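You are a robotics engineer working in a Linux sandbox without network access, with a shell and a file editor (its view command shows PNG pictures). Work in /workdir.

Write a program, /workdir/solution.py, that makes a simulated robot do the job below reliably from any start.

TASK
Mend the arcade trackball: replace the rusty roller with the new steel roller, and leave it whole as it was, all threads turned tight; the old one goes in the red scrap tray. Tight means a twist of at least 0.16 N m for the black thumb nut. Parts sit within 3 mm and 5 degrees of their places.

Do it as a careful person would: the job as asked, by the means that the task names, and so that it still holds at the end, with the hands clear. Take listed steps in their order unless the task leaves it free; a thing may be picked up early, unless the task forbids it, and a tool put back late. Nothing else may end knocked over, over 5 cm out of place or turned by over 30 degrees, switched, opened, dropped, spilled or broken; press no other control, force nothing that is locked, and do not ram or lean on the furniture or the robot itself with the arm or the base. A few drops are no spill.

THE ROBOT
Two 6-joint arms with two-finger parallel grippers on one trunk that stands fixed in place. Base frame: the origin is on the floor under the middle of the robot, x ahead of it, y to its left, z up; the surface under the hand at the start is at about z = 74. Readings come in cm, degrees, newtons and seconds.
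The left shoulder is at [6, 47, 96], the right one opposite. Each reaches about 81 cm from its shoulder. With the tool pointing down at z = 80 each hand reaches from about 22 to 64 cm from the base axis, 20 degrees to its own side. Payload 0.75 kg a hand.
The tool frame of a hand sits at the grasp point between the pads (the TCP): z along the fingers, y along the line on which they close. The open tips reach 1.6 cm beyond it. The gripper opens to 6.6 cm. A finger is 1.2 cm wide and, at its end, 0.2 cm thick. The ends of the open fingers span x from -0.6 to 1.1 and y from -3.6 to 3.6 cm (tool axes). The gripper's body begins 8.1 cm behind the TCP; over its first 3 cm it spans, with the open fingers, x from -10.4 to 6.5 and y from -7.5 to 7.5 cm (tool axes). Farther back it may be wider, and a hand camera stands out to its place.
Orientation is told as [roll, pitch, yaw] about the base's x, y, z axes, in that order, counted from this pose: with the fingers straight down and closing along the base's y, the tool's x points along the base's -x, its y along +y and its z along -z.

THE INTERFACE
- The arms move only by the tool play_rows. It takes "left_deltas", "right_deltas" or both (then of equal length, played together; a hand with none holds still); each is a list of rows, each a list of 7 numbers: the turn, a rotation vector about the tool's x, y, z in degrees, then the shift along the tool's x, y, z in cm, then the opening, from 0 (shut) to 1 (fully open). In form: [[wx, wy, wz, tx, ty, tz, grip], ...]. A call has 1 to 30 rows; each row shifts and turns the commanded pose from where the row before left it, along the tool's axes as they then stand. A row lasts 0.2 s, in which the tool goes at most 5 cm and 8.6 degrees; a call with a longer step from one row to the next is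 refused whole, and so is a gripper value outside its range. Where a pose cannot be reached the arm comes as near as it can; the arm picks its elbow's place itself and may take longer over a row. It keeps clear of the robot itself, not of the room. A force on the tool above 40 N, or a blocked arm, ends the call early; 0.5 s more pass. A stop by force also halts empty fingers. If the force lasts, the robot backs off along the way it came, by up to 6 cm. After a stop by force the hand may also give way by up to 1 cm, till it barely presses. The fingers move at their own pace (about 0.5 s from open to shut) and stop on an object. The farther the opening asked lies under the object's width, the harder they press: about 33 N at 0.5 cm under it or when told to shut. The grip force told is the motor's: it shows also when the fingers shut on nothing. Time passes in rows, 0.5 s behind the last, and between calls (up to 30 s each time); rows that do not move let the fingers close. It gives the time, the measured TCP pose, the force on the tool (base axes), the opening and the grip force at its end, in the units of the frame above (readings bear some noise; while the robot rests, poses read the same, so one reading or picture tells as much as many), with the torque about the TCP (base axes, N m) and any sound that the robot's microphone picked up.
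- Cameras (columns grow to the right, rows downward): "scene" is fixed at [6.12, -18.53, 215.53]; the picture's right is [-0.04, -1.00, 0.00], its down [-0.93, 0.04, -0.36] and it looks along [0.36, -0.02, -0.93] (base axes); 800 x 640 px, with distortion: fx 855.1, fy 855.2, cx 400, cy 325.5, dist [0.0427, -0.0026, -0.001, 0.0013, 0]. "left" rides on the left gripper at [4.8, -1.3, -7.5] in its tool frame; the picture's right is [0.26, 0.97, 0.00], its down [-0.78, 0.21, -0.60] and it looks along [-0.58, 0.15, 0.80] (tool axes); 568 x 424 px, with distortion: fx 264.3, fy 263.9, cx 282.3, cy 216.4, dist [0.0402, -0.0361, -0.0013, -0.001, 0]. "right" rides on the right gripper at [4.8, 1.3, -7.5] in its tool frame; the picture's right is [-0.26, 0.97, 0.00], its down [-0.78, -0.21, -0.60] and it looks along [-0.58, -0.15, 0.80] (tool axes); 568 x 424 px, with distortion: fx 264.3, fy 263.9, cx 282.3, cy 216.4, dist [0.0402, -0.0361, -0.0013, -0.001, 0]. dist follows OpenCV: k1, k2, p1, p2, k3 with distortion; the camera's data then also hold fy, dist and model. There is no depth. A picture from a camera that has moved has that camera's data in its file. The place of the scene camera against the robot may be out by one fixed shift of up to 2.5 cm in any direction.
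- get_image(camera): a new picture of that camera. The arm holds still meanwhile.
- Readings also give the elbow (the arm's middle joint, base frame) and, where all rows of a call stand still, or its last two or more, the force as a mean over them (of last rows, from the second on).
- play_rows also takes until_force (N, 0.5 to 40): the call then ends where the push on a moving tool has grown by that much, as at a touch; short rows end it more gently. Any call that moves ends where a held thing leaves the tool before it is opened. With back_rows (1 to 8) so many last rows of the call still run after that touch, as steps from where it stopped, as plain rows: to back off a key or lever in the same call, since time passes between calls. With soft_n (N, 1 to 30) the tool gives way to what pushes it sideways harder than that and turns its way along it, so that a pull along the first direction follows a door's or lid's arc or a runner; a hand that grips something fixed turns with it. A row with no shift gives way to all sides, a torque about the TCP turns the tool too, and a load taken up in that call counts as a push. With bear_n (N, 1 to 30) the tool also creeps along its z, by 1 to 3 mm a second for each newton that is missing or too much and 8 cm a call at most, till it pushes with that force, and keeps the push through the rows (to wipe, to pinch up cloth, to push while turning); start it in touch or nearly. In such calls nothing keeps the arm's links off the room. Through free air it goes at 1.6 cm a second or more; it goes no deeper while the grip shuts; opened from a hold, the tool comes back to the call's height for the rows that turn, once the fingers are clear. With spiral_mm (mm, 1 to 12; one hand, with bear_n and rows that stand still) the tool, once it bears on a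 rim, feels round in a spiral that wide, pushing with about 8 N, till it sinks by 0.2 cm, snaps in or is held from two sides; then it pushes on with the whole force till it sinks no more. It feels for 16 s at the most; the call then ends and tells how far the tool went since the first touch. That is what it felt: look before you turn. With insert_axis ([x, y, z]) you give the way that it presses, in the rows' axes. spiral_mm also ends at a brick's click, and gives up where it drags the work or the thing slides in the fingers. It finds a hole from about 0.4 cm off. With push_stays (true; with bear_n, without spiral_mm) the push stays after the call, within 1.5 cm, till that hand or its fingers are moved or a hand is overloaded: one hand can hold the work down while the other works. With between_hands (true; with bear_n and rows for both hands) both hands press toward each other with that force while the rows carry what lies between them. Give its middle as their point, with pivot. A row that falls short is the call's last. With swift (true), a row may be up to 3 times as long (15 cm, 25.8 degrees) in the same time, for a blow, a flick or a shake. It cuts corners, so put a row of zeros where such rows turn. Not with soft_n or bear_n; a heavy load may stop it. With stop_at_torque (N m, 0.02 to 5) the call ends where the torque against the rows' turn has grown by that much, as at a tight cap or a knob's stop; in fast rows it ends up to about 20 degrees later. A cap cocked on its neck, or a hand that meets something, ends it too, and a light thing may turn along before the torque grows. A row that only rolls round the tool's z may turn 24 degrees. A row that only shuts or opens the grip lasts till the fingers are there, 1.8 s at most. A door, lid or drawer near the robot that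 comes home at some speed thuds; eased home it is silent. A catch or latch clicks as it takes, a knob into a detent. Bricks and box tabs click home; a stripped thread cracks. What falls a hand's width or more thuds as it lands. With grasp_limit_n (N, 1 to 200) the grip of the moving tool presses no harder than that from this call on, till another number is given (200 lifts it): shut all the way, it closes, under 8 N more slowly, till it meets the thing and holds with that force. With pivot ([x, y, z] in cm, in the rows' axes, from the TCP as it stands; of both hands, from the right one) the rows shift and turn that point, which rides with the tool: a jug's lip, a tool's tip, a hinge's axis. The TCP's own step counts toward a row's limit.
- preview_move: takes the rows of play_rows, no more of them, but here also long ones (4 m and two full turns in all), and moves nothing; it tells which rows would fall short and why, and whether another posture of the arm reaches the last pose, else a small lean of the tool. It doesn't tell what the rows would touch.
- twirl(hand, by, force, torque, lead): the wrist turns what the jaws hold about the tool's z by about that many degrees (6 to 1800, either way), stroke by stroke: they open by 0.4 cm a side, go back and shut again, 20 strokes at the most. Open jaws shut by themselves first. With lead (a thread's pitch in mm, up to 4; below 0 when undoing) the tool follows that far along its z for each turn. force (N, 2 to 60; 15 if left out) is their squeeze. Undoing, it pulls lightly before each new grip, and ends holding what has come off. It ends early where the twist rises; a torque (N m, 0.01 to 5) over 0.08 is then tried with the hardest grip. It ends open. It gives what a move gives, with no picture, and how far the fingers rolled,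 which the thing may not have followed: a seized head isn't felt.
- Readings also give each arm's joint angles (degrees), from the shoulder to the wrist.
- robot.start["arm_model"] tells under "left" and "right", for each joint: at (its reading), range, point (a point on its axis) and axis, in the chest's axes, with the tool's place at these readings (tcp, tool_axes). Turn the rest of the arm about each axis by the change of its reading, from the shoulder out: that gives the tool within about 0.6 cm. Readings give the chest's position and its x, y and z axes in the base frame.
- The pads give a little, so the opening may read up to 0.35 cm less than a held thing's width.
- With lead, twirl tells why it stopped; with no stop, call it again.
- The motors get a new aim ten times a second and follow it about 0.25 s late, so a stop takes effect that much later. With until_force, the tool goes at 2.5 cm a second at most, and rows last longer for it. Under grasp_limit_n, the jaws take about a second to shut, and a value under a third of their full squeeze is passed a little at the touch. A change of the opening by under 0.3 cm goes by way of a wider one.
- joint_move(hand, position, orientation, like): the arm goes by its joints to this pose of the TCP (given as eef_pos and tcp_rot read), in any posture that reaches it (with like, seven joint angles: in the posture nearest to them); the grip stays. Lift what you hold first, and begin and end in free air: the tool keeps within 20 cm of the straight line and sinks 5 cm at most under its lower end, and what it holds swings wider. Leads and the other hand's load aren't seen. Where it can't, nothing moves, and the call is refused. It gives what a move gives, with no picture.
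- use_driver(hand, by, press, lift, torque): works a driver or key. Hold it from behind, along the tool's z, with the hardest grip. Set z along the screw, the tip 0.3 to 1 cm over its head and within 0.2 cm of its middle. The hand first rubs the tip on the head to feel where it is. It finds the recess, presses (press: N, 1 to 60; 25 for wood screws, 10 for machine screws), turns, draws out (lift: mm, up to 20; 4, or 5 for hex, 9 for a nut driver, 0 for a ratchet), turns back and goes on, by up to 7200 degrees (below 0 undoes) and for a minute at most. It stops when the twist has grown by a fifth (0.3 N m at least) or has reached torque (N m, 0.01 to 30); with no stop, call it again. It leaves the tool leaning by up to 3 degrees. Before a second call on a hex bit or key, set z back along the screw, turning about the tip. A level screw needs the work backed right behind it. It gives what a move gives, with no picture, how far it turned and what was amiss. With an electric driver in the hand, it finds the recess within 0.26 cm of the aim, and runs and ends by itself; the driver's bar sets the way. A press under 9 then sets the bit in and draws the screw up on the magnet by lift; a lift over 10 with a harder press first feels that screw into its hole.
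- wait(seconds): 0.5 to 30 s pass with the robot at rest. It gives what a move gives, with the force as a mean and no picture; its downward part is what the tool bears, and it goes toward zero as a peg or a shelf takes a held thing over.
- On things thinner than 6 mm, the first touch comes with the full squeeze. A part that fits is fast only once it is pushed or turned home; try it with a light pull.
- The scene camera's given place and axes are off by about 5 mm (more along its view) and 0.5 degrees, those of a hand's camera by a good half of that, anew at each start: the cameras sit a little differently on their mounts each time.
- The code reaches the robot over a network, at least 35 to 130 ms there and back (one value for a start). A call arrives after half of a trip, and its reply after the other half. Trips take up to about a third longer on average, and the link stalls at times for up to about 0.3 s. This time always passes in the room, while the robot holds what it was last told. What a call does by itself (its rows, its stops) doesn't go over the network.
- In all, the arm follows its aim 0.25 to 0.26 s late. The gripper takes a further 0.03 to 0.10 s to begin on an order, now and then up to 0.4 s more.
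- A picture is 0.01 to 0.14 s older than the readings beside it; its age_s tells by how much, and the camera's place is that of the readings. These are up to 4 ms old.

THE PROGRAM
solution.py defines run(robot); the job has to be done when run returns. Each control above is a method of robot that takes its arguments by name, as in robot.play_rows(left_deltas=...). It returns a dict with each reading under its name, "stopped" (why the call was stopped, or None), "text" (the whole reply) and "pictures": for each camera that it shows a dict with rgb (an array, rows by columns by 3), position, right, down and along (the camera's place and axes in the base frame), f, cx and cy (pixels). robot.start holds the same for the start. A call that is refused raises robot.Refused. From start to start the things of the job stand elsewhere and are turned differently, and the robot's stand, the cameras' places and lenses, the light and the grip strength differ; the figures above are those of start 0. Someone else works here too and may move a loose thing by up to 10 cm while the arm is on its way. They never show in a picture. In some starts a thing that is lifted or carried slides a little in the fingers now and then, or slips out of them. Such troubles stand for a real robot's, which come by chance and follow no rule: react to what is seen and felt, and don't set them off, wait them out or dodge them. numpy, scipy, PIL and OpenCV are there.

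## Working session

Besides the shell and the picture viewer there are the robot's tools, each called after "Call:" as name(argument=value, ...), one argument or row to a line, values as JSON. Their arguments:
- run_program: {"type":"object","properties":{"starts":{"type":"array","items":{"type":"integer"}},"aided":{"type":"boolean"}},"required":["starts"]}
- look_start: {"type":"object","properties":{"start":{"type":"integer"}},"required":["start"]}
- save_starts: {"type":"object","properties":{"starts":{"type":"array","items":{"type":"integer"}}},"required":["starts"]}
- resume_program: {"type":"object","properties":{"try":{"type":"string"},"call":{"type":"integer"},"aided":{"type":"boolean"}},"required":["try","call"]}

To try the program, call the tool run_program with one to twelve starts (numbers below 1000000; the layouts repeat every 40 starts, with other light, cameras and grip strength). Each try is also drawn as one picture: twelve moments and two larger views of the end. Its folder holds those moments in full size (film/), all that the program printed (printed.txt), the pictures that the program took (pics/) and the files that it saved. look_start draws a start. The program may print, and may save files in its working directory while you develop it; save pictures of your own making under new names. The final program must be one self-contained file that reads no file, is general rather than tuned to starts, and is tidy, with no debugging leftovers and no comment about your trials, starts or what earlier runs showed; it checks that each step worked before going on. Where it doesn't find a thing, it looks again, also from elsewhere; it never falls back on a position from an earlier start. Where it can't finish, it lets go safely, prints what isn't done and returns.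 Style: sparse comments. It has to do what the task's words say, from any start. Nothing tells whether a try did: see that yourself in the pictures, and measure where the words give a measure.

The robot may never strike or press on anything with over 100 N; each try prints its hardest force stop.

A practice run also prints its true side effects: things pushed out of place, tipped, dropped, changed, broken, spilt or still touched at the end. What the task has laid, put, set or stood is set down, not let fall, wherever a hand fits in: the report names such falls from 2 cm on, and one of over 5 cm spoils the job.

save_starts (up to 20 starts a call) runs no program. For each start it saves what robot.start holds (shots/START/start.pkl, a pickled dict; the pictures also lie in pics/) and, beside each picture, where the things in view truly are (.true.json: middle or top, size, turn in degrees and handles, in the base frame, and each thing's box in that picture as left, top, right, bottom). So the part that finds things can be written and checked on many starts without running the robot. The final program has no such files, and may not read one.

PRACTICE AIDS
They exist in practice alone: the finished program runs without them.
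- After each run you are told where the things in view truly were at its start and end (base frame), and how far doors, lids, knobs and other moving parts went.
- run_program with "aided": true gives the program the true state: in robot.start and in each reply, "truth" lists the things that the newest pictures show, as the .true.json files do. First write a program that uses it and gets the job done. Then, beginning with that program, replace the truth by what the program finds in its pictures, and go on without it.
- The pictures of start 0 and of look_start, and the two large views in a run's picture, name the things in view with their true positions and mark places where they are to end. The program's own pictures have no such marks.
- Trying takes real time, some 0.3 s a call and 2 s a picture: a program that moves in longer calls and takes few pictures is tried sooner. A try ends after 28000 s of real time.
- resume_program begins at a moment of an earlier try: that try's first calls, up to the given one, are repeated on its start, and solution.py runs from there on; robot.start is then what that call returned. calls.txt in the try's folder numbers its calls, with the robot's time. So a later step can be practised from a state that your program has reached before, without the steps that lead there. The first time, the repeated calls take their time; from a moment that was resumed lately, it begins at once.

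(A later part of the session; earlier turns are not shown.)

View /workdir/pics/sheet0.png

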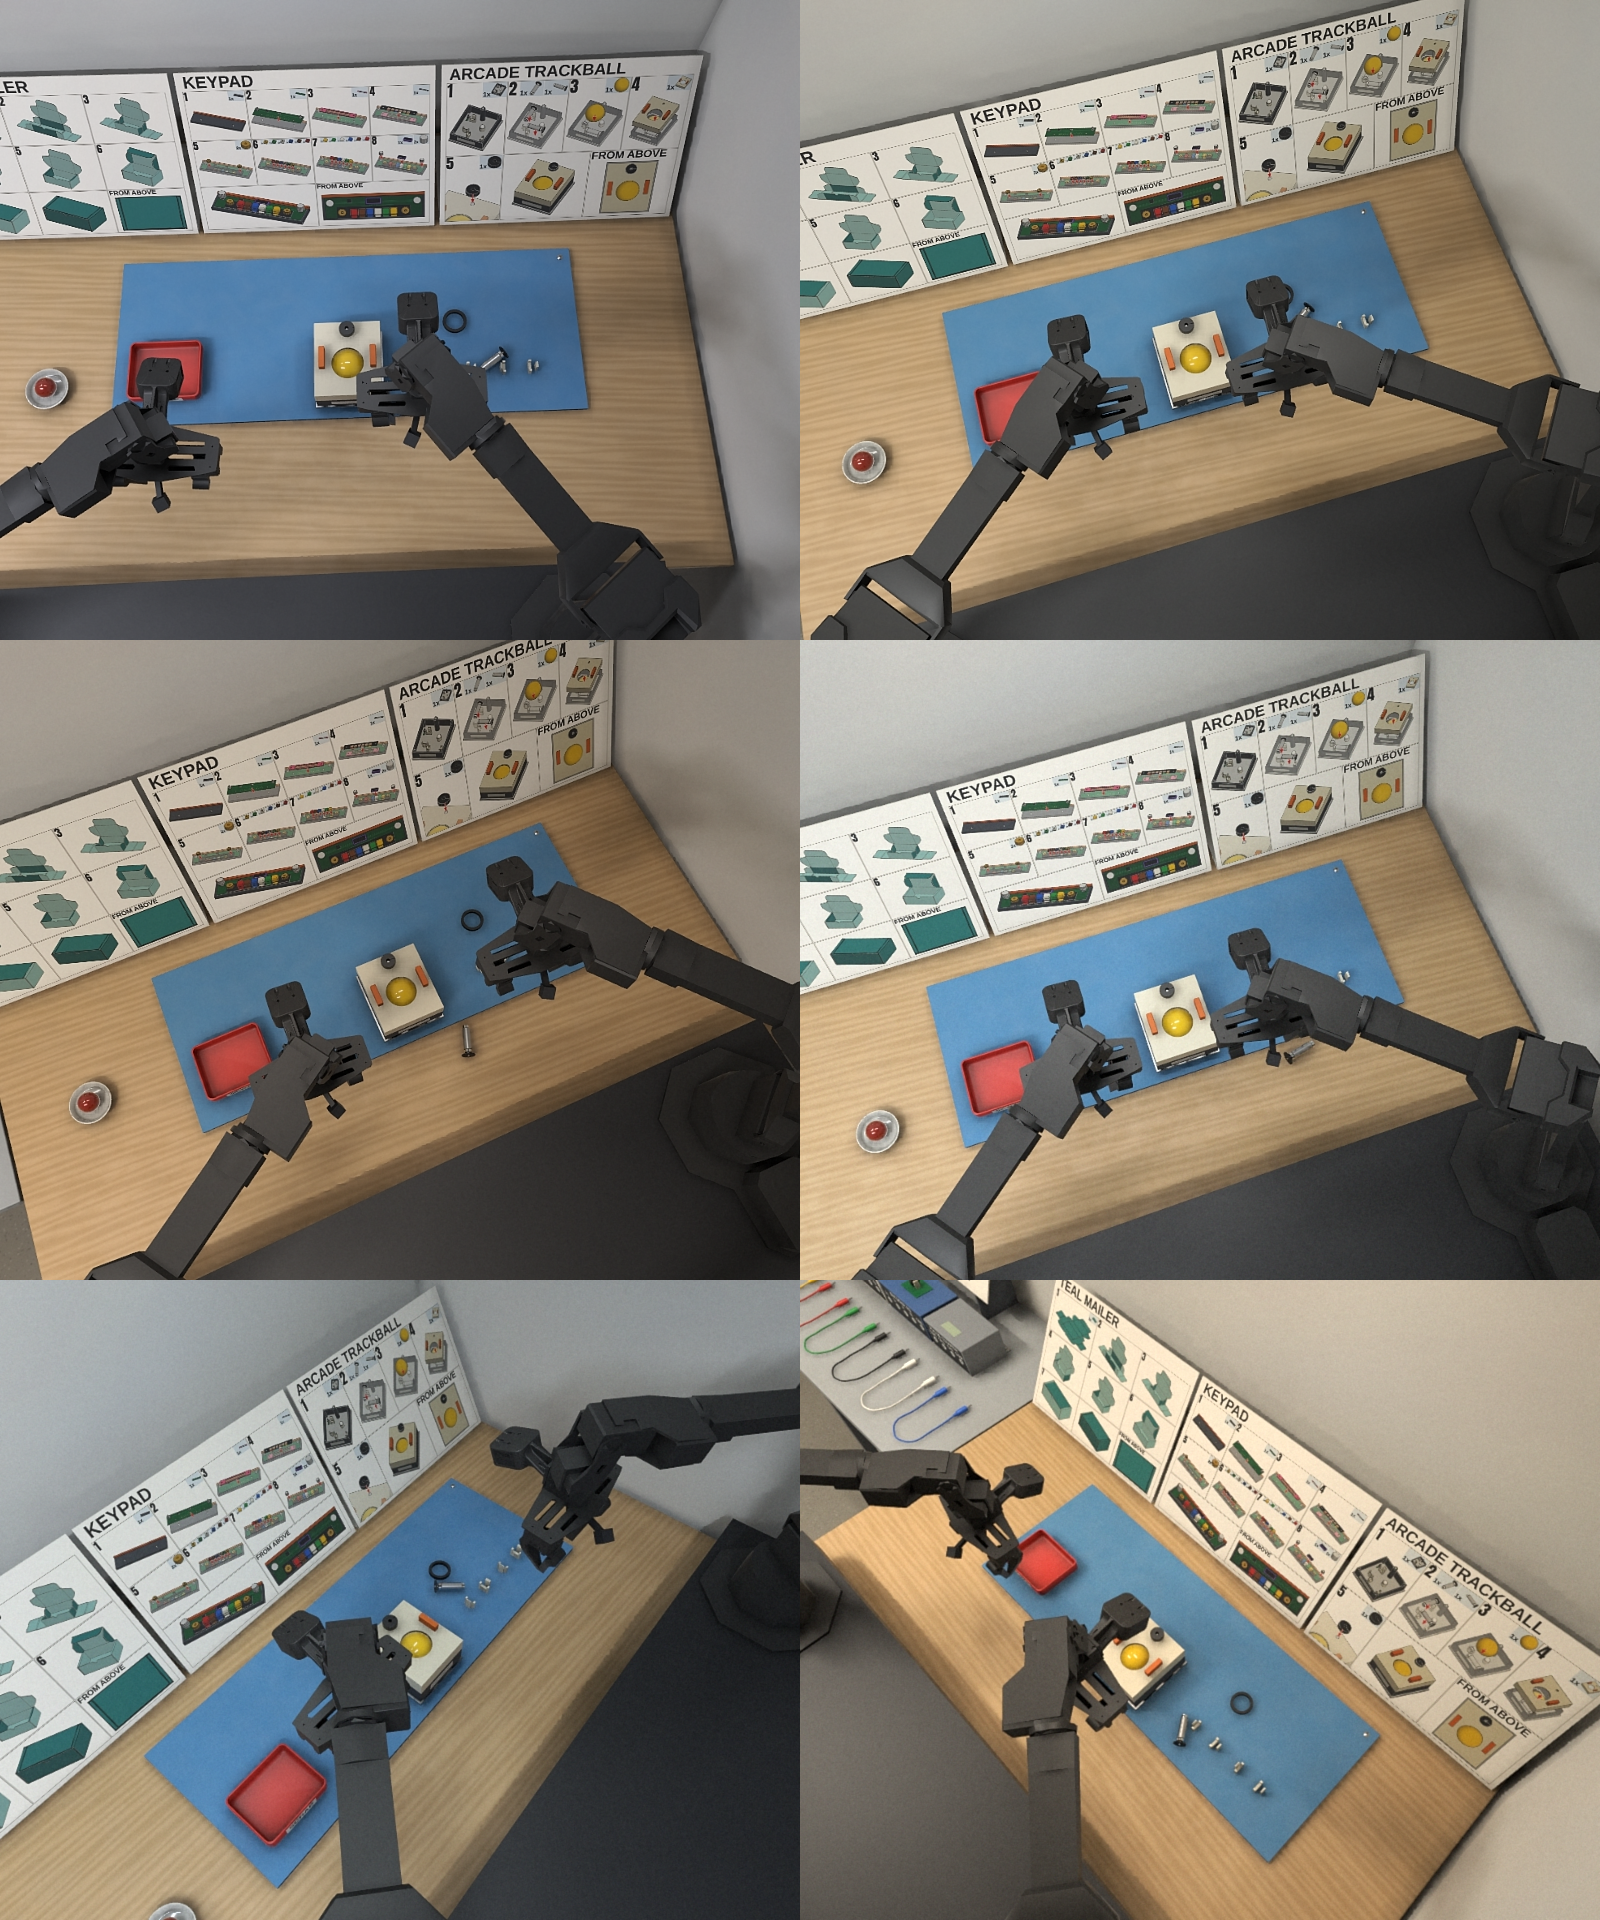

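```bash
cd /workdir; python3 -c "
from PIL import Image
im=Image.open('shots/0/pics/000_scene.png').crop((435,50,710,230)).resize((1650,1080),Image.LANCZOS); im.save('pics/z.png')
"; python3 -c "
import pickle
for s in range(40):
    d=pickle.load(open(f'shots/{s}/start.pkl','rb'))
    p=d['pictures']['scene']; r=d['pictures']['right']
    print(s,p['position'],p['f'],r['f'],r['cx'],r['cy'],d['left_eef_pos'],d['right_eef_pos'],d['right_tcp_rot'],d['arm_model']['right']['point'][0])
"; grep -h -o '{"name": "[a-z ]*roller"[^}]*}' shots/{6,8,28}/pics/*.true.json
```

```text
0 [  6.12 -18.53 215.53] 855.1 264.3 282.3 216.4 [28.21, 6.66, 105.88] [34.0, -24.4, 110.45] [-0.3, 0.3, 0.0] [6.0, -47.0, -4.8]
1 [  5.33   5.53 215.86] 855.1 264.3 282.3 216.4 [32.78, 13.41, 105.78] [33.01, -12.77, 102.57] [-0.5, 0.4, 0.0] [6.0, -47.0, -4.81]
2 [ 19.15   3.31 187.48] 648.4 264.3 282.3 216.4 [34.16, 9.31, 97.5] [35.25, -22.53, 104.7] [-0.4, 0.5, 0.3] [6.0, -47.0, -4.81]
3 [  4.34   7.88 219.78] 855.1 264.3 282.3 216.4 [33.35, 11.93, 105.07] [33.11, -12.59, 105.64] [-0.6, 0.4, 0.1] [6.0, -47.0, -4.81]
4 [ 13.28  36.82 168.3 ] 617.6 264.3 282.3 216.4 [38.12, 17.25, 97.57] [32.01, -15.1, 106.93] [-0.3, 0.4, 0.1] [6.0, -47.0, -4.81]
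5 [ 23.27 -41.18 182.64] 604.4 264.3 282.3 216.4 [37.99, 17.55, 99.77] [32.81, -13.37, 105.16] [-0.5, 0.4, 0.2] [6.0, -47.0, -4.81]
6 [ 10.93  28.52 169.42] 641.9 264.3 282.3 216.4 [34.35, 8.16, 97.47] [40.12, -33.59, 101.56] [-0.2, 0.5, 0.1] [6.0, -47.0, -4.81]
7 [ 18.7    6.06 183.09] 675.9 264.3 282.3 216.4 [32.27, 14.62, 104.73] [31.92, -15.39, 102.97] [-0.6, 0.4, 0.1] [6.0, -47.0, -4.8]
8 [ -6.98  29.81 200.32] 855.1 264.3 282.3 216.4 [34.7, 6.81, 97.42] [40.48, -32.03, 102.23] [-0.2, 0.5, 0.0] [6.0, -47.0, -4.8]
9 [ 16.72  60.53 149.02] 660.1 264.3 282.3 216.4 [31.17, 16.84, 104.94] [33.1, -12.58, 103.55] [-0.5, 0.5, 0.0] [6.0, -47.0, -4.81]
10 [ 13.47  23.19 163.85] 635.4 264.3 282.3 216.4 [35.3, 2.04, 97.32] [32.13, -37.14, 110.68] [-0.1, 0.3, 0.0] [6.0, -47.0, -4.8]
11 [ 23.59 -13.28 190.72] 694.7 264.3 282.3 216.4 [31.41, 16.33, 104.52] [26.14, -12.64, 109.83] [-0.6, 0.3, 0.0] [6.0, -47.0, -4.8]
12 [ 20.89   6.65 184.49] 781.6 264.3 282.3 216.4 [27.35, 9.78, 105.87] [32.41, -14.1, 100.37] [-0.5, 0.4, 0.0] [6.0, -47.0, -4.81]
13 [ 26.86  -7.71 185.48] 636.0 264.3 282.3 216.4 [39.54, 13.46, 97.45] [32.5, -14.23, 105.28] [-0.4, 0.3, 0.1] [6.0, -47.0, -4.8]
14 [  9.32  66.74 143.54] 763.7 264.3 282.3 216.4 [26.27, 12.36, 108.32] [33.39, -11.66, 99.54] [-0.6, 0.4, 0.1] [6.0, -47.0, -4.81]
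15 [-24.38  72.45 173.14] 855.1 264.3 282.3 216.4 [37.51, 18.55, 100.63] [36.95, -19.62, 101.77] [-0.5, 0.5, 0.0] [6.0, -47.0, -4.81]
16 [ 15.87 -16.35 183.57] 621.0 264.3 282.3 216.4 [31.76, 15.7, 107.24] [30.81, -17.5, 106.88] [-0.3, 0.4, 0.2] [6.0, -47.0, -4.81]
17 [ -2.13 104.76 124.84] 855.1 264.3 282.3 216.4 [31.82, 15.57, 105.24] [32.24, -14.63, 105.22] [-0.5, 0.5, 0.1] [6.0, -47.0, -4.81]
18 [ 23.08 -13.86 188.88] 685.9 264.3 282.3 216.4 [33.61, 11.21, 100.1] [42.23, -31.15, 104.97] [-0.1, 0.6, 0.0] [6.0, -47.0, -4.81]
19 [  5.69   4.95 217.73] 855.1 264.3 282.3 216.4 [32.91, 13.21, 99.81] [36.77, -19.92, 100.07] [-0.4, 0.4, 0.1] [6.0, -47.0, -4.81]
20 [-29.52  63.49 167.24] 855.1 264.3 282.3 216.4 [38.35, 16.66, 97.59] [31.42, -16.39, 108.88] [-0.3, 0.4, 0.1] [6.0, -47.0, -4.81]
21 [ 20.04  66.62 140.88] 689.6 264.3 282.3 216.4 [31.89, 15.43, 104.88] [27.11, -10.35, 105.94] [-0.5, 0.3, 0.2] [6.0, -47.0, -4.81]
22 [ 21.08  -0.83 184.2 ] 679.8 264.3 282.3 216.4 [34.74, 7.0, 103.09] [31.71, -15.72, 108.59] [-0.5, 0.3, 0.0] [6.0, -47.0, -4.8]
23 [ 24.5   51.05 154.77] 627.9 264.3 282.3 216.4 [34.88, 5.88, 97.37] [34.21, -24.04, 106.78] [-0.4, 0.4, 0.1] [6.0, -47.0, -4.81]
24 [ 23.92 -13.57 185.76] 732.4 264.3 282.3 216.4 [34.89, 6.05, 97.46] [33.85, -24.69, 110.62] [-0.4, 0.2, 0.0] [6.0, -47.0, -4.81]
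25 [ 20.36  -4.77 187.55] 691.2 264.3 282.3 216.4 [33.35, 11.86, 104.57] [32.68, -13.69, 105.01] [-0.4, 0.4, 0.2] [6.0, -47.0, -4.8]
26 [ 30.71 -16.96 186.55] 662.5 264.3 282.3 216.4 [34.68, 6.9, 97.47] [37.9, -25.51, 104.11] [-0.4, 0.4, 0.1] [6.0, -47.0, -4.8]
27 [ 27.6  -16.38 187.8 ] 634.8 264.3 282.3 216.4 [27.77, 8.45, 105.91] [26.46, -11.9, 108.99] [-0.7, 0.2, 0.0] [6.0, -47.0, -4.8]
28 [ 10.92  60.59 149.74] 684.1 264.3 282.3 216.4 [26.48, 11.85, 108.72] [41.73, -20.47, 97.57] [-0.5, 0.6, 0.1] [6.0, -47.0, -4.81]
29 [ 20.45  18.34 181.89] 613.6 264.3 282.3 216.4 [32.86, 13.36, 105.43] [40.42, -25.56, 100.14] [-0.4, 0.4, 0.1] [6.0, -47.0, -4.81]
30 [  5.34  26.22 167.87] 676.1 264.3 282.3 216.4 [33.64, 11.12, 104.87] [36.12, -21.07, 105.11] [-0.4, 0.5, 0.1] [6.0, -47.0, -4.81]
31 [ 30.59 -23.86 186.67] 665.0 264.3 282.3 216.4 [34.61, 7.37, 97.48] [37.99, -23.72, 101.87] [-0.4, 0.5, 0.1] [6.0, -47.0, -4.8]
32 [ 25.51 -16.4  188.83] 631.4 264.3 282.3 216.4 [34.27, 9.1, 102.24] [32.77, -13.37, 103.15] [-0.6, 0.5, 0.0] [6.0, -47.0, -4.81]
33 [ 15.08  76.21 123.69] 794.5 264.3 282.3 216.4 [27.82, 8.24, 106.11] [32.39, -14.41, 100.21] [-0.4, 0.3, 0.1] [6.0, -47.0, -4.8]
34 [ 18.97  64.13 144.15] 673.7 264.3 282.3 216.4 [34.12, 9.52, 97.46] [26.4, -11.87, 108.34] [-0.6, 0.4, 0.1] [6.0, -47.0, -4.81]
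35 [ 22.87   9.29 183.07] 752.8 264.3 282.3 216.4 [33.46, 11.59, 100.74] [33.15, -12.44, 104.41] [-0.6, 0.5, 0.1] [6.0, -47.0, -4.81]
36 [ 11.99 -17.73 219.19] 855.1 264.3 282.3 216.4 [39.59, 13.45, 97.53] [34.82, -23.14, 104.84] [-0.3, 0.5, 0.0] [6.0, -47.0, -4.8]
37 [ 22.01  12.49 187.18] 613.3 264.3 282.3 216.4 [33.1, 12.72, 103.35] [32.95, -12.95, 99.91] [-0.6, 0.4, 0.0] [6.0, -47.0, -4.81]
38 [-10.3   -0.58 149.3 ] 396.7 264.3 282.3 216.4 [32.65, 13.78, 103.02] [32.42, -14.21, 102.38] [-0.4, 0.4, 0.1] [6.0, -47.0, -4.81]
39 [ 15.27   5.11 181.88] 814.3 264.3 282.3 216.4 [28.11, 7.15, 106.85] [31.4, -16.44, 105.93] [-0.5, 0.3, 0.1] [6.0, -47.0, -4.8]
{"name": "new steel roller", "centre": [40.8, -26.0, 75.7], "size": [5.6, 2.3, 2.3], "yaw": 95.0, "tilt": 5, "foot_top_z": [74.3, 77.1]}
{"name": "steel roller", "centre": [47.8, -11.5, 77.1], "size": [5.6, 2.3, 2.3], "yaw": 0.0, "tilt": 0, "foot_top_z": [75.9, 78.2]}
{"name": "new steel roller", "centre": [40.8, -26.0, 75.7], "size": [5.6, 2.3, 2.3], "yaw": 95.0, "tilt": 5, "foot_top_z": [74.3, 77.1], "box": [330, 38, 386, 79]}
{"name": "steel roller", "centre": [47.8, -11.5, 77.1], "size": [5.6, 2.3, 2.3], "yaw": 0.0, "tilt": 0, "foot_top_z": [75.9, 78.2], "box": [490, 107, 512, 115]}
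{"name": "new steel roller", "centre": [40.8, -26.0, 75.7], "size": [5.6, 2.3, 2.3], "yaw": 95.0, "tilt": 5, "foot_top_z": [74.3, 77.1], "box": [425, 338, 449, 367]}
{"name": "steel roller", "centre": [47.8, -11.5, 77.1], "size": [5.6, 2.3, 2.3], "yaw": 0.0, "tilt": 0, "foot_top_z": [75.9, 78.2]}
{"name": "new steel roller", "centre": [55.1, -28.0, 76.1], "size": [5.6, 2.3, 2.3], "yaw": 82.0, "tilt": 2, "foot_top_z": [74.8, 77.3]}
{"name": "steel roller", "centre": [47.8, -11.5, 77.1], "size": [5.6, 2.3, 2.3], "yaw": 0.0, "tilt": 0, "foot_top_z": [75.9, 78.2]}
{"name": "new steel roller", "centre": [55.1, -28.0, 76.1], "size": [5.6, 2.3, 2.3], "yaw": 82.0, "tilt": 2, "foot_top_z": [74.8, 77.3], "box": [321, 171, 363, 188]}
{"name": "steel roller", "centre": [47.8, -11.5, 77.1], "size": [5.6, 2.3, 2.3], "yaw": 0.0, "tilt": 0, "foot_top_z": [75.9, 78.2], "box": [468, 115, 486, 122]}
{"name": "new steel roller", "centre": [55.1, -28.0, 76.1], "size": [5.6, 2.3, 2.3], "yaw": 82.0, "tilt": 2, "foot_top_z": [74.8, 77.3], "box": [426, 317, 458, 339]}
{"name": "steel roller", "centre": [47.8, -11.5, 77.1], "size": [5.6, 2.3, 2.3], "yaw": 0.0, "tilt": 0, "foot_top_z": [75.9, 78.2]}
{"name": "new steel roller", "centre": [39.7, -28.0, 75.7], "size": [5.6, 2.3, 2.3], "yaw": -118.0, "tilt": 5, "foot_top_z": [74.3, 77.1], "box": [-31, 84, 16, 123]}
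{"name": "steel roller", "centre": [47.8, -1.5, 77.1], "size": [5.6, 2.3, 2.3], "yaw": 0.0, "tilt": 0, "foot_top_z": [75.9, 78.2]}
{"name": "new steel roller", "centre": [39.7, -28.0, 75.7], "size": [5.6, 2.3, 2.3], "yaw": -118.0, "tilt": 5, "foot_top_z": [74.3, 77.1], "box": [188, 66, 246, 98]}
{"name": "steel roller", "centre": [47.8, -1.5, 77.1], "size": [5.6, 2.3, 2.3], "yaw": 0.0, "tilt": 0, "foot_top_z": [75.9, 78.2], "box": [486, 115, 511, 124]}
{"name": "new steel roller", "centre": [39.7, -28.0, 75.7], "size": [5.6, 2.3, 2.3], "yaw": -118.0, "tilt": 5, "foot_top_z": [74.3, 77.1]}
{"name": "steel roller", "centre": [47.8, -1.5, 77.1], "size": [5.6, 2.3, 2.3], "yaw": 0.0, "tilt": 0, "foot_top_z": [75.9, 78.2]}
```

View /workdir/pics/z.png

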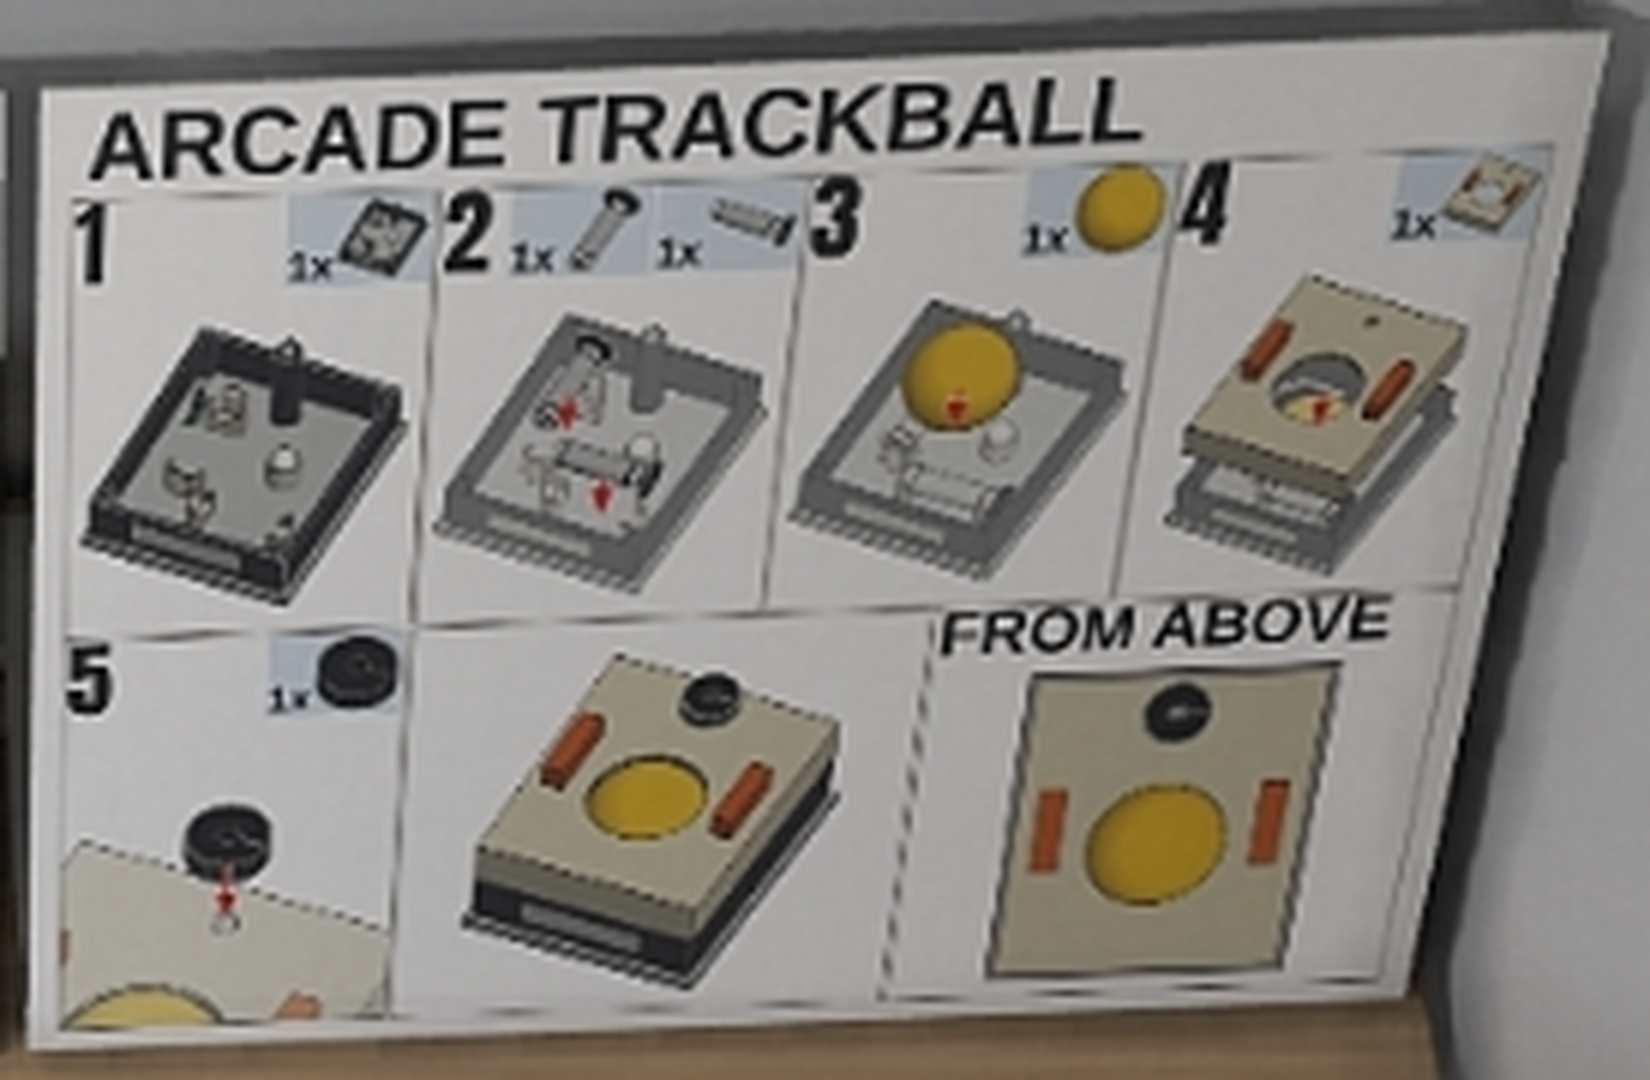

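```bash
mkdir -p /workdir/dev; cd /workdir; cat > dev/base0.py <<'EOF'
import numpy as np, cv2, pickle
from scipy.spatial.transform import Rotation as Rot
R0 = np.diag([-1., 1., -1.])
def rpy(r, p, y): return Rot.from_euler('xyz', [r, p, y], degrees=True).as_matrix() @ R0
def to_rpy(R): return Rot.from_matrix(R @ R0).as_euler('xyz', degrees=True)
LOG = []
class Arm:
    def __init__(s, robot, side):
        s.robot, s.side = robot, side
        s.r = robot.start
        s.cp, s.cR = s.p.copy(), s.R.copy()
        s.g = 1.0
    @property
    def p(s): return np.array(s.r[s.side + '_eef_pos'], float)
    @property
    def R(s): return rpy(*s.r[s.side + '_tcp_rot'])
    def show(s, tag=''):
        r = s.r; k = s.side
        print(tag, 't', r['time'], 'cmd', s.cp.round(2), to_rpy(s.cR).round(1), 'meas', s.p, r[k + '_tcp_rot'], 'F', r[k + '_contact_force'], 'T', r[k + '_wrist_torque'], 'w', r[k + '_width'], r[k + '_grasp_force'], 'q', r[k+'_joint angles'], r['stopped'])
    def go(s, p, R=None, g=None, step=3.0, tail=0, **kw):
        p = np.array(p, float); R = s.cR if R is None else R
        if g is not None: s.g = g
        rv = Rot.from_matrix(s.cR.T @ R).as_rotvec(degrees=True)
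        n = int(max(1, np.ceil(np.linalg.norm(p - s.cp) / step), np.ceil(np.linalg.norm(rv) / 8)))
        d = (p - s.cp) / n
        rows = []; Rk = s.cR
        for i in range(n):
            rows.append([*(rv / n), *(Rk.T @ d), s.g])
            Rk = Rk @ Rot.from_rotvec(rv / n, degrees=True).as_matrix()
        rows += [[0] * 6 + [s.g]] * tail
        rows = [[float(v) for v in r] for r in rows]
        for i in range(0, len(rows), 30):
            s.r = s.robot.play_rows(**{s.side + '_deltas': rows[i:i + 30]}, **kw)
        s.cp, s.cR = p, R
        s.show('go')
        return s.r
    def pic(s, cam=None):
        r = s.robot.get_image(camera=cam or s.side)
        LOG.append(r)
        return r
EOF
cat > dev/e1.py <<'EOF'
def run(robot):
    A, B = Arm(robot, 'right'), Arm(robot, 'left')
    T = {t['name']: t for t in robot.start['truth'] if 'centre' in t}
    h = np.array(T['arcade trackball housing']['centre'])
    B.go([25, 35, 105], rpy(0, 0, 0))
    r = A.go([25, -40, 105], rpy(0, 0, 0))
    print(r['text']); print(r.keys(), r['pictures'].keys())
    r = A.pic('scene')
    print(r['text']); print(r.keys(), r['pictures'].keys())
    A.go([h[0] - 6, h[1], 92]); A.pic()
    A.go(A.cp); A.go(A.cp); A.go(A.cp, tail=3)
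    A.go([h[0] - 3, h[1], 87]); A.pic()
    A.go([h[0] + 4.7, h[1], 86]); A.pic()
    A.go([h[0] + 4.7, h[1], 86], g=0.5); A.pic()
    A.go([h[0] + 4.7, h[1], 86], g=0.0); A.pic()
    A.go([h[0], h[1] - 5, 88], rpy(0, 0, 90), g=1); A.pic()
    A.go([h[0] + 4, h[1], 88], rpy(0, 0, 170)); A.pic()
    A.go([h[0], h[1], 90], rpy(0, 0, 40)); A.pic()
    A.go([h[0], h[1] + 5, 88], rpy(0, 0, -90)); A.pic()
    n = T['new steel roller']['centre']
    A.go([n[0] - 2, n[1], 90], rpy(0, 0, 0)); A.pic()
    A.go([n[0] - 2, n[1], 81], rpy(0, 0, 0)); A.pic()
    A.go([n[0], n[1], 80], rpy(0, 0, 60)); A.pic()
    pickle.dump(LOG, open('log.pkl', 'wb'))
EOF
cat dev/base0.py dev/e1.py > solution.py
```

```text
(no output)
```

Call:
run_program(
  starts=[1],
  aided=true,
)

```text
start 1: the program ran to its end; ended at 36 s after 30 calls; force stops 0; side effects: none; picture: runs/003_start1/film.png
truly, at the start (base frame, cm): new steel roller middle [49.8, -24.1, 75.7], turned -57.0 degrees; large yellow ball middle [46.0, -4.0, 79.6], turned -90.0 degrees; cream trackball cover middle [46.8, -4.0, 80.7], turned -90.0 degrees; black thumb nut middle [51.6, -4.0, 82.0], turned -90.0 degrees; red scrap tray top [47.5, 27.0, 75.2], turned -90.0 degrees; arcade trackball housing middle [46.9, -4.0, 78.3], turned -90.0 degrees; blue work board middle [53.5, -4.0, 75.4], turned -90.0 degrees; red scrap tray middle [47.5, 27.0, 76.0], turned -90.0 degrees
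truly, at the end (base frame, cm): new steel roller middle [49.8, -24.1, 75.7], turned -57.0 degrees; large yellow ball middle [46.0, -4.0, 79.6], turned -90.0 degrees; cream trackball cover middle [46.8, -4.0, 80.7], turned -90.0 degrees; black thumb nut middle [51.6, -4.0, 82.0], turned -90.0 degrees; red scrap tray top [47.5, 27.0, 75.2], turned -90.0 degrees; blue work board middle [53.5, -4.0, 75.4], turned -90.0 degrees; arcade trackball housing middle [46.8, -4.0, 78.3], turned -90.0 degrees; keypad leaflet middle [83.9, 1.0, 87.3], turned -90.0 degrees; trackball leaflet middle [83.9, -42.0, 87.3], turned -90.0 degrees; red scrap tray middle [47.5, 27.0, 76.0], turned -90.0 degrees; red trackball ball middle [45.7, 52.6, 76.4], turned -32.0 degrees; small white dish middle [45.7, 52.6, 75.0], turned -32.0 degrees
1 q [50.8, 45.5, 0.0, 45.2, 0.0, 89.1, 50.8] None
go t 9.9 cmd [40.9 -4.  92. ] [0. 0. 0.] meas [41.18 -3.88 92.41] [0.1, -0.2, 0.0] F [-5.2, -6.9, -1.6] T [0.06, -0.05, 0.0] w 6.61 0.0 q [50.8, 45.5, 0.0, 45.2, 0.0, 89.1, 50.8] None
go t 11.3 cmd [40.9 -4.  92. ] [0. 0. 0.] meas [41.18 -3.86 92.42] [0.1, -0.2, 0.0] F [-4.6, -6.3, -0.9] T [0.09, -0.01, 0.0] w 6.61 0.1 q [50.8, 45.6, 0.0, 45.1, 0.0, 89.1, 50.8] None
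go t 12.3 cmd [43.9 -4.  87. ] [0. 0. 0.] meas [43.79 -3.82 87.7 ] [-0.2, 0.1, -0.2] F [-7.5, -7.1, -0.4] T [-0.06, 0.07, 0.01] w 6.61 0.0 q [48.8, 52.8, 0.0, 40.5, 0.0, 87.0, 49.0] None
go t 13.4 cmd [51.6 -4.  86. ] [0. 0. 0.] meas [46.8  -3.92 86.52] [-0.7, 0.6, -0.2] F [-1.0, -0.7, 0.3] T [-0.07, 0.08, -0.03] w 6.61 0.1 q [46.5, 67.4, 0.0, 14.0, 0.0, 99.5, 46.7] None
go t 14.5 cmd [51.6 -4.  86. ] [0. 0. 0.] meas [46.95 -3.75 85.72] [-0.4, 0.5, 0.2] F [1.6, 1.7, -1.6] T [0.04, 0.0, -0.01] w 3.29 0.0 q [46.5, 68.6, 0.0, 13.2, 0.1, 98.9, 46.3] None
go t 15.5 cmd [51.6 -4.  86. ] [0. 0. 0.] meas [46.82 -3.91 85.34] [-1.0, 1.0, 0.2] F [1.3, 1.6, -1.8] T [-0.03, 0.05, -0.02] w 0.0 26.0 q [46.5, 68.7, 0.0, 13.7, 0.1, 99.0, 46.3] None
go t 18.6 cmd [46.9 -9.  88. ] [ 0.  0. 90.] meas [41.95 -9.11 87.08] [1.6, 1.8, 89.8] F [3.0, 3.0, -2.3] T [-0.02, 0.07, 0.05] w 6.61 0.1 q [46.5, 40.8, 0.0, 64.2, -0.1, 77.4, -43.2] None
go t 21.5 cmd [50.9 -4.  88. ] [  0.   0. 170.] meas [46.24 -3.99 88.9 ] [0.3, -0.3, 169.3] F [-5.6, -5.2, -1.1] T [0.06, -0.04, 0.02] w 6.61 0.1 q [46.9, 62.0, 0.0, 20.2, 0.1, 98.1, -122.5] None
go t 25.6 cmd [46.9 -4.  90. ] [ 0.  0. 40.] meas [42.27 -4.07 88.89] [-0.1, 1.7, 40.2] F [7.6, 8.2, 0.1] T [-0.04, -0.02, -0.02] w 6.61 0.0 q [49.8, 50.2, 0.0, 43.2, 0.2, 88.4, 9.5] None
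go t 29.2 cmd [46.9  1.  88. ] [  0.   0. -90.] meas [42.23 -0.28 89.38] [0.3, 0.1, -59.4] F [1.0, 1.3, 1.1] T [-0.1, 0.06, 0.02] w 6.61 0.1 q [52.2, 63.2, 0.0, 16.9, 0.0, 99.5, 111.6] None
go t 32.3 cmd [ 47.8 -24.1  90. ] [0. 0. 0.] meas [ 55.38 -21.78  89.3 ] [0.6, 1.9, 30.2] F [-1.2, -0.4, -2.0] T [0.03, -0.11, 0.0] w 6.61 0.1 q [26.9, 47.8, 0.0, 46.9, 0.5, 87.2, -3.4] None
go t 33.6 cmd [ 47.8 -24.1  81. ] [0. 0. 0.] meas [ 55.84 -21.45  82.91] [0.5, -0.8, 30.4] F [0.9, 0.8, 1.7] T [-0.05, 0.05, 0.02] w 6.61 0.0 q [26.9, 49.9, 0.0, 55.4, 0.6, 74.0, -3.6] None
go t 35.9 cmd [ 49.8 -24.1  80. ] [ 0.  0. 60.] meas [ 57.33 -20.25  81.55] [0.0, -0.5, 90.1] F [-8.8, -4.2, 0.0] T [0.02, -0.11, 0.0] w 6.61 0.1 q [27.4, 57.0, 0.0, 44.2, 0.4, 78.6, -62.9] None
```

```bash
cd /workdir/runs/003_start1; ls . pics film; head -60 printed.txt | cut -c1-260; cat calls.txt | head -20 | cut -c1-200
```

```text
.:
calls.txt
film
film.png
log.pkl
pics
printed.txt
solution.py

film:
00_0s.png
01_5s.png
02_5s.png
03_10s.png
04_16s.png
05_16s.png
06_21s.png
07_21s.png
08_29s.png
09_36s.png
10_36s.png
11_36s.png

pics:
000_left.json
000_left.png
000_right.json
000_right.png
000_scene.json
000_scene.png
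003_scene.json
003_scene.png
005_right.json
005_right.png
011_right.json
011_right.png
013_right.json
013_right.png
015_right.json
015_right.png
018_right.json
018_right.png
020_right.json
020_right.png
023_right.json
023_right.png
025_right.json
025_right.png
028_right.json
028_right.png
030_right.json
030_right.png
032_right.json
032_right.png
035_right.json
035_right.png
go t 2.2 cmd [ 25.  35. 105.] [0. 0. 0.] meas [ 25.36  34.85 104.95] [-0.2, 0.0, 0.1] F [3.6, -1.7, 1.6] T [-0.05, -0.11, 0.02] w 6.61 0.0 q [31.9, -24.8, 0.0, 116.4, 0.2, 88.4, 32.0] None
go t 4.8 cmd [ 25. -40. 105.] [0. 0. 0.] meas [ 25.13 -39.57 104.99] [0.3, 0.0, -0.1] F [3.9, 0.8, 1.2] T [0.03, -0.09, -0.02] w 6.61 0.0 q [21.0, -29.3, 0.0, 119.6, 0.3, 89.7, 21.0] None
time: 4.8
left_eef_pos: [25.22, 35.04, 104.89]
left_tcp_rot: [-0.2, 0.0, -0.1]
left_contact_force: [2.4, -2.0, 0.7]
left_wrist_torque: [0.03, -0.06, 0.03]
left_width: 6.61
left_grasp_force: 0.0
left_joint angles: [31.7, -25.2, 0.0, 116.7, 0.2, 88.4, 31.5]
left_elbow: [-0.3, 50.89, 125.69]
right_eef_pos: [25.13, -39.57, 104.99]
right_tcp_rot: [0.3, 0.0, -0.1]
right_contact_force: [3.9, 0.8, 1.2]
right_wrist_torque: [0.03, -0.09, -0.02]
right_width: 6.61
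right_grasp_force: 0.0
right_joint angles: [21.0, -29.3, 0.0, 119.6, 0.3, 89.7, 21.0]
right_elbow: [-2.89, -50.39, 125.11]
right joints allow a turn about the tool's z of: [150.0, -190.0]
chest position: [-0.01, 0.0, 96.01]
chest axes: [[1.0, 0.0, 0.0], [0.0, 1.0, 0.0], [0.0, 0.0, 1.0]]
dict_keys(['stopped', 'text', 'time', 'left_eef_pos', 'left_tcp_rot', 'left_contact_force', 'left_wrist_torque', 'left_width', 'left_grasp_force', 'left_joint angles', 'left_elbow', 'right_eef_pos', 'right_tcp_rot', 'right_contact_force', 'right_wrist_torque',
taken
dict_keys(['stopped', 'text', 'taken', 'truth', 'pictures']) dict_keys(['scene'])
go t 8.3 cmd [40.9 -4.  92. ] [0. 0. 0.] meas [41.14 -3.98 92.45] [0.1, -0.1, 0.0] F [-5.8, -7.0, -1.3] T [0.06, 0.03, 0.01] w 6.61 0.0 q [50.8, 45.2, 0.0, 45.7, 0.0, 88.9, 50.8] None
go t 9.1 cmd [40.9 -4.  92. ] [0. 0. 0.] meas [41.17 -3.89 92.41] [0.1, -0.2, 0.0] F [-4.8, -7.7, -1.8] T [0.11, -0.03, 0.04] w 6.61 0.1 q [50.8, 45.5, 0.0, 45.2, 0.0, 89.1, 50.8] None
go t 9.9 cmd [40.9 -4.  92. ] [0. 0. 0.] meas [41.18 -3.88 92.41] [0.1, -0.2, 0.0] F [-5.2, -6.9, -1.6] T [0.06, -0.05, 0.0] w 6.61 0.0 q [50.8, 45.5, 0.0, 45.2, 0.0, 89.1, 50.8] None
go t 11.3 cmd [40.9 -4.  92. ] [0. 0. 0.] meas [41.18 -3.86 92.42] [0.1, -0.2, 0.0] F [-4.6, -6.3, -0.9] T [0.09, -0.01, 0.0] w 6.61 0.1 q [50.8, 45.6, 0.0, 45.1, 0.0, 89.1, 50.8] None
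go t 12.3 cmd [43.9 -4.  87. ] [0. 0. 0.] meas [43.79 -3.82 87.7 ] [-0.2, 0.1, -0.2] F [-7.5, -7.1, -0.4] T [-0.06, 0.07, 0.01] w 6.61 0.0 q [48.8, 52.8, 0.0, 40.5, 0.0, 87.0, 49.0] None
go t 13.4 cmd [51.6 -4.  86. ] [0. 0. 0.] meas [46.8  -3.92 86.52] [-0.7, 0.6, -0.2] F [-1.0, -0.7, 0.3] T [-0.07, 0.08, -0.03] w 6.61 0.1 q [46.5, 67.4, 0.0, 14.0, 0.0, 99.5, 46.7] None
go t 14.5 cmd [51.6 -4.  86. ] [0. 0. 0.] meas [46.95 -3.75 85.72] [-0.4, 0.5, 0.2] F [1.6, 1.7, -1.6] T [0.04, 0.0, -0.01] w 3.29 0.0 q [46.5, 68.6, 0.0, 13.2, 0.1, 98.9, 46.3] None
go t 15.5 cmd [51.6 -4.  86. ] [0. 0. 0.] meas [46.82 -3.91 85.34] [-1.0, 1.0, 0.2] F [1.3, 1.6, -1.8] T [-0.03, 0.05, -0.02] w 0.0 26.0 q [46.5, 68.7, 0.0, 13.7, 0.1, 99.0, 46.3] None
go t 18.6 cmd [46.9 -9.  88. ] [ 0.  0. 90.] meas [41.95 -9.11 87.08] [1.6, 1.8, 89.8] F [3.0, 3.0, -2.3] T [-0.02, 0.07, 0.05] w 6.61 0.1 q [46.5, 40.8, 0.0, 64.2, -0.1, 77.4, -43.2] None
go t 21.5 cmd [50.9 -4.  88. ] [  0.   0. 170.] meas [46.24 -3.99 88.9 ] [0.3, -0.3, 169.3] F [-5.6, -5.2, -1.1] T [0.06, -0.04, 0.02] w 6.61 0.1 q [46.9, 62.0, 0.0, 20.2, 0.1, 98.1, -122.5] None
go t 25.6 cmd [46.9 -4.  90. ] [ 0.  0. 40.] meas [42.27 -4.07 88.89] [-0.1, 1.7, 40.2] F [7.6, 8.2, 0.1] T [-0.04, -0.02, -0.02] w 6.61 0.0 q [49.8, 50.2, 0.0, 43.2, 0.2, 88.4, 9.5] None
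go t 29.2 cmd [46.9  1.  88. ] [  0.   0. -90.] meas [42.23 -0.28 89.38] [0.3, 0.1, -59.4] F [1.0, 1.3, 1.1] T [-0.1, 0.06, 0.02] w 6.61 0.1 q [52.2, 63.2, 0.0, 16.9, 0.0, 99.5, 111.6] None
go t 32.3 cmd [ 47.8 -24.1  90. ] [0. 0. 0.] meas [ 55.38 -21.78  89.3 ] [0.6, 1.9, 30.2] F [-1.2, -0.4, -2.0] T [0.03, -0.11, 0.0] w 6.61 0.1 q [26.9, 47.8, 0.0, 46.9, 0.5, 87.2, -3.4] None
go t 33.6 cmd [ 47.8 -24.1  81. ] [0. 0. 0.] meas [ 55.84 -21.45  82.91] [0.5, -0.8, 30.4] F [0.9, 0.8, 1.7] T [-0.05, 0.05, 0.02] w 6.61 0.0 q [26.9, 49.9, 0.0, 55.4, 0.6, 74.0, -3.6] None
go t 35.9 cmd [ 49.8 -24.1  80. ] [ 0.  0. 60.] meas [ 57.33 -20.25  81.55] [0.0, -0.5, 90.1] F [-8.8, -4.2, 0.0] T [0.02, -0.11, 0.0] w 6.61 0.1 q [27.4, 57.0, 0.0, 44.2, 0.4, 78.6, -62.9] None
1 2.2 s play_rows
2 4.8 s play_rows
3 4.8 s get_image
4 8.3 s play_rows
5 8.3 s get_image
6 9.1 s play_rows
7 9.9 s play_rows
8 11.3 s play_rows
9 12.3 s play_rows
10 12.4 s get_image
11 13.4 s play_rows
12 13.5 s get_image
13 14.5 s play_rows
14 14.5 s get_image
15 15.5 s play_rows
16 15.6 s get_image
17 18.6 s play_rows
18 18.7 s get_image
19 21.5 s play_rows
20 21.6 s get_image
```

View /workdir/runs/003_start1/film.png

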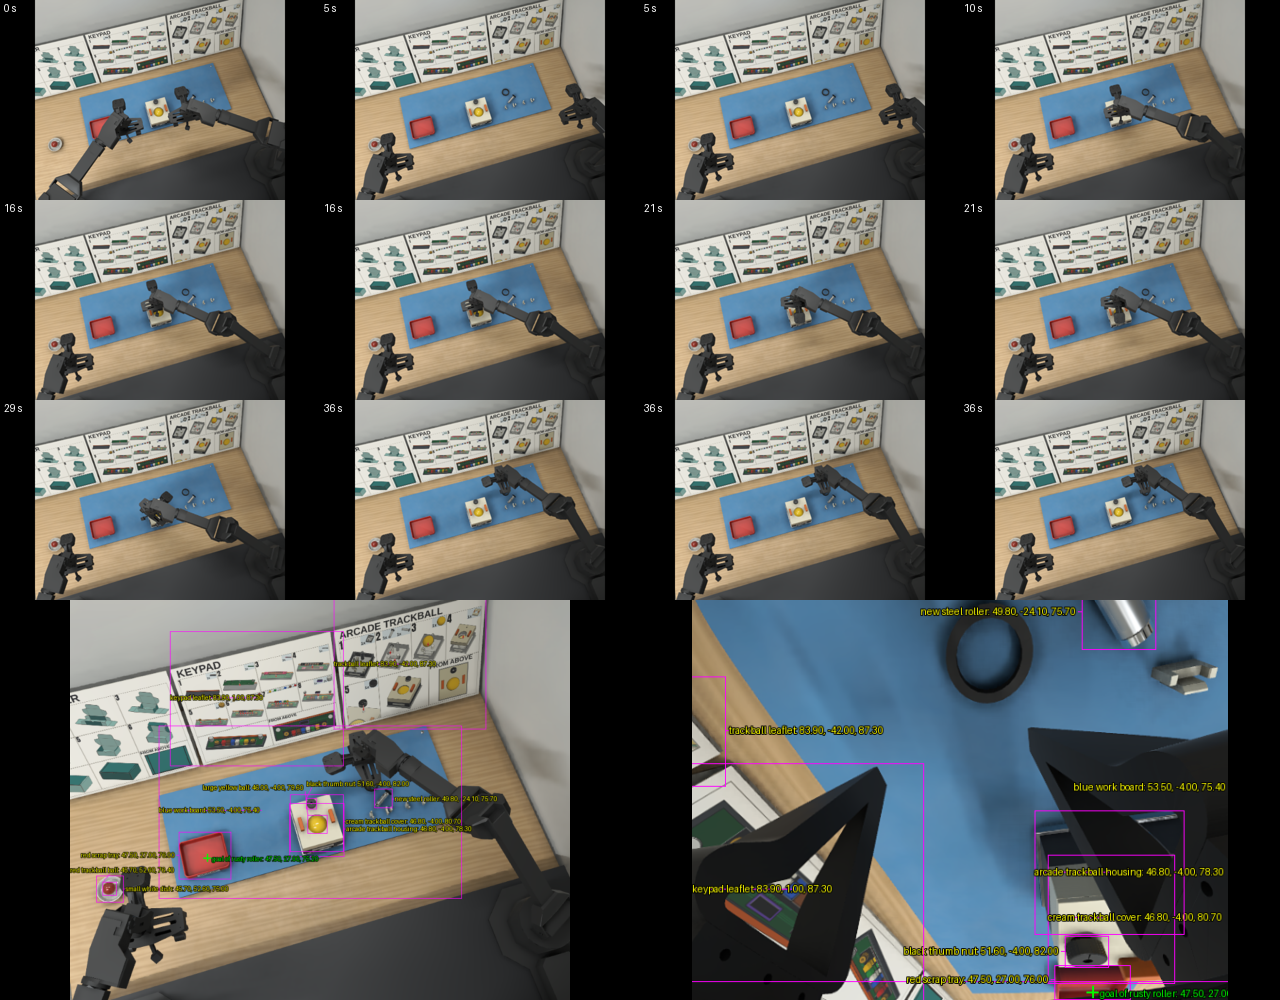

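```bash
cd /workdir; cat > dev/mont.py <<'EOF'
import sys
from PIL import Image, ImageDraw
def mont(files, out, cols=3, scale=1.0):
    ims=[Image.open(f).convert('RGB') for f in files]
    w=int(max(i.width for i in ims)*scale); h=int(max(i.height for i in ims)*scale)
    W=Image.new('RGB',(w*min(cols,len(ims)),h*((len(ims)+cols-1)//cols)))
    for k,(i,f) in enumerate(zip(ims,files)):
        i=i.resize((int(i.width*scale),int(i.height*scale)),Image.LANCZOS)
        ImageDraw.Draw(i).text((3,3),'/'.join(f.split('/')[-3:]),fill=(255,0,255))
        W.paste(i,((k%cols)*w,(k//cols)*h))
    W.save(out)
if __name__=='__main__':
    mont(sys.argv[3:], '/workdir/pics/m.png', int(sys.argv[1]), float(sys.argv[2]))
EOF
python3 dev/mont.py 3 1 runs/003_start1/pics/0{05,11,13,15,18,20,23,25,28}_right.png; grep -n "dict_keys" runs/003_start1/printed.txt
```

```text
23:dict_keys(['stopped', 'text', 'time', 'left_eef_pos', 'left_tcp_rot', 'left_contact_force', 'left_wrist_torque', 'left_width', 'left_grasp_force', 'left_joint angles', 'left_elbow', 'right_eef_pos', 'right_tcp_rot', 'right_contact_force', 'right_wrist_torque', 'right_width', 'right_grasp_force', 'right_joint angles', 'right_elbow', "right joints allow a turn about the tool's z of", 'chest position', 'chest axes', 'truth', 'pictures']) dict_keys([])
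25:dict_keys(['stopped', 'text', 'taken', 'truth', 'pictures']) dict_keys(['scene'])
```

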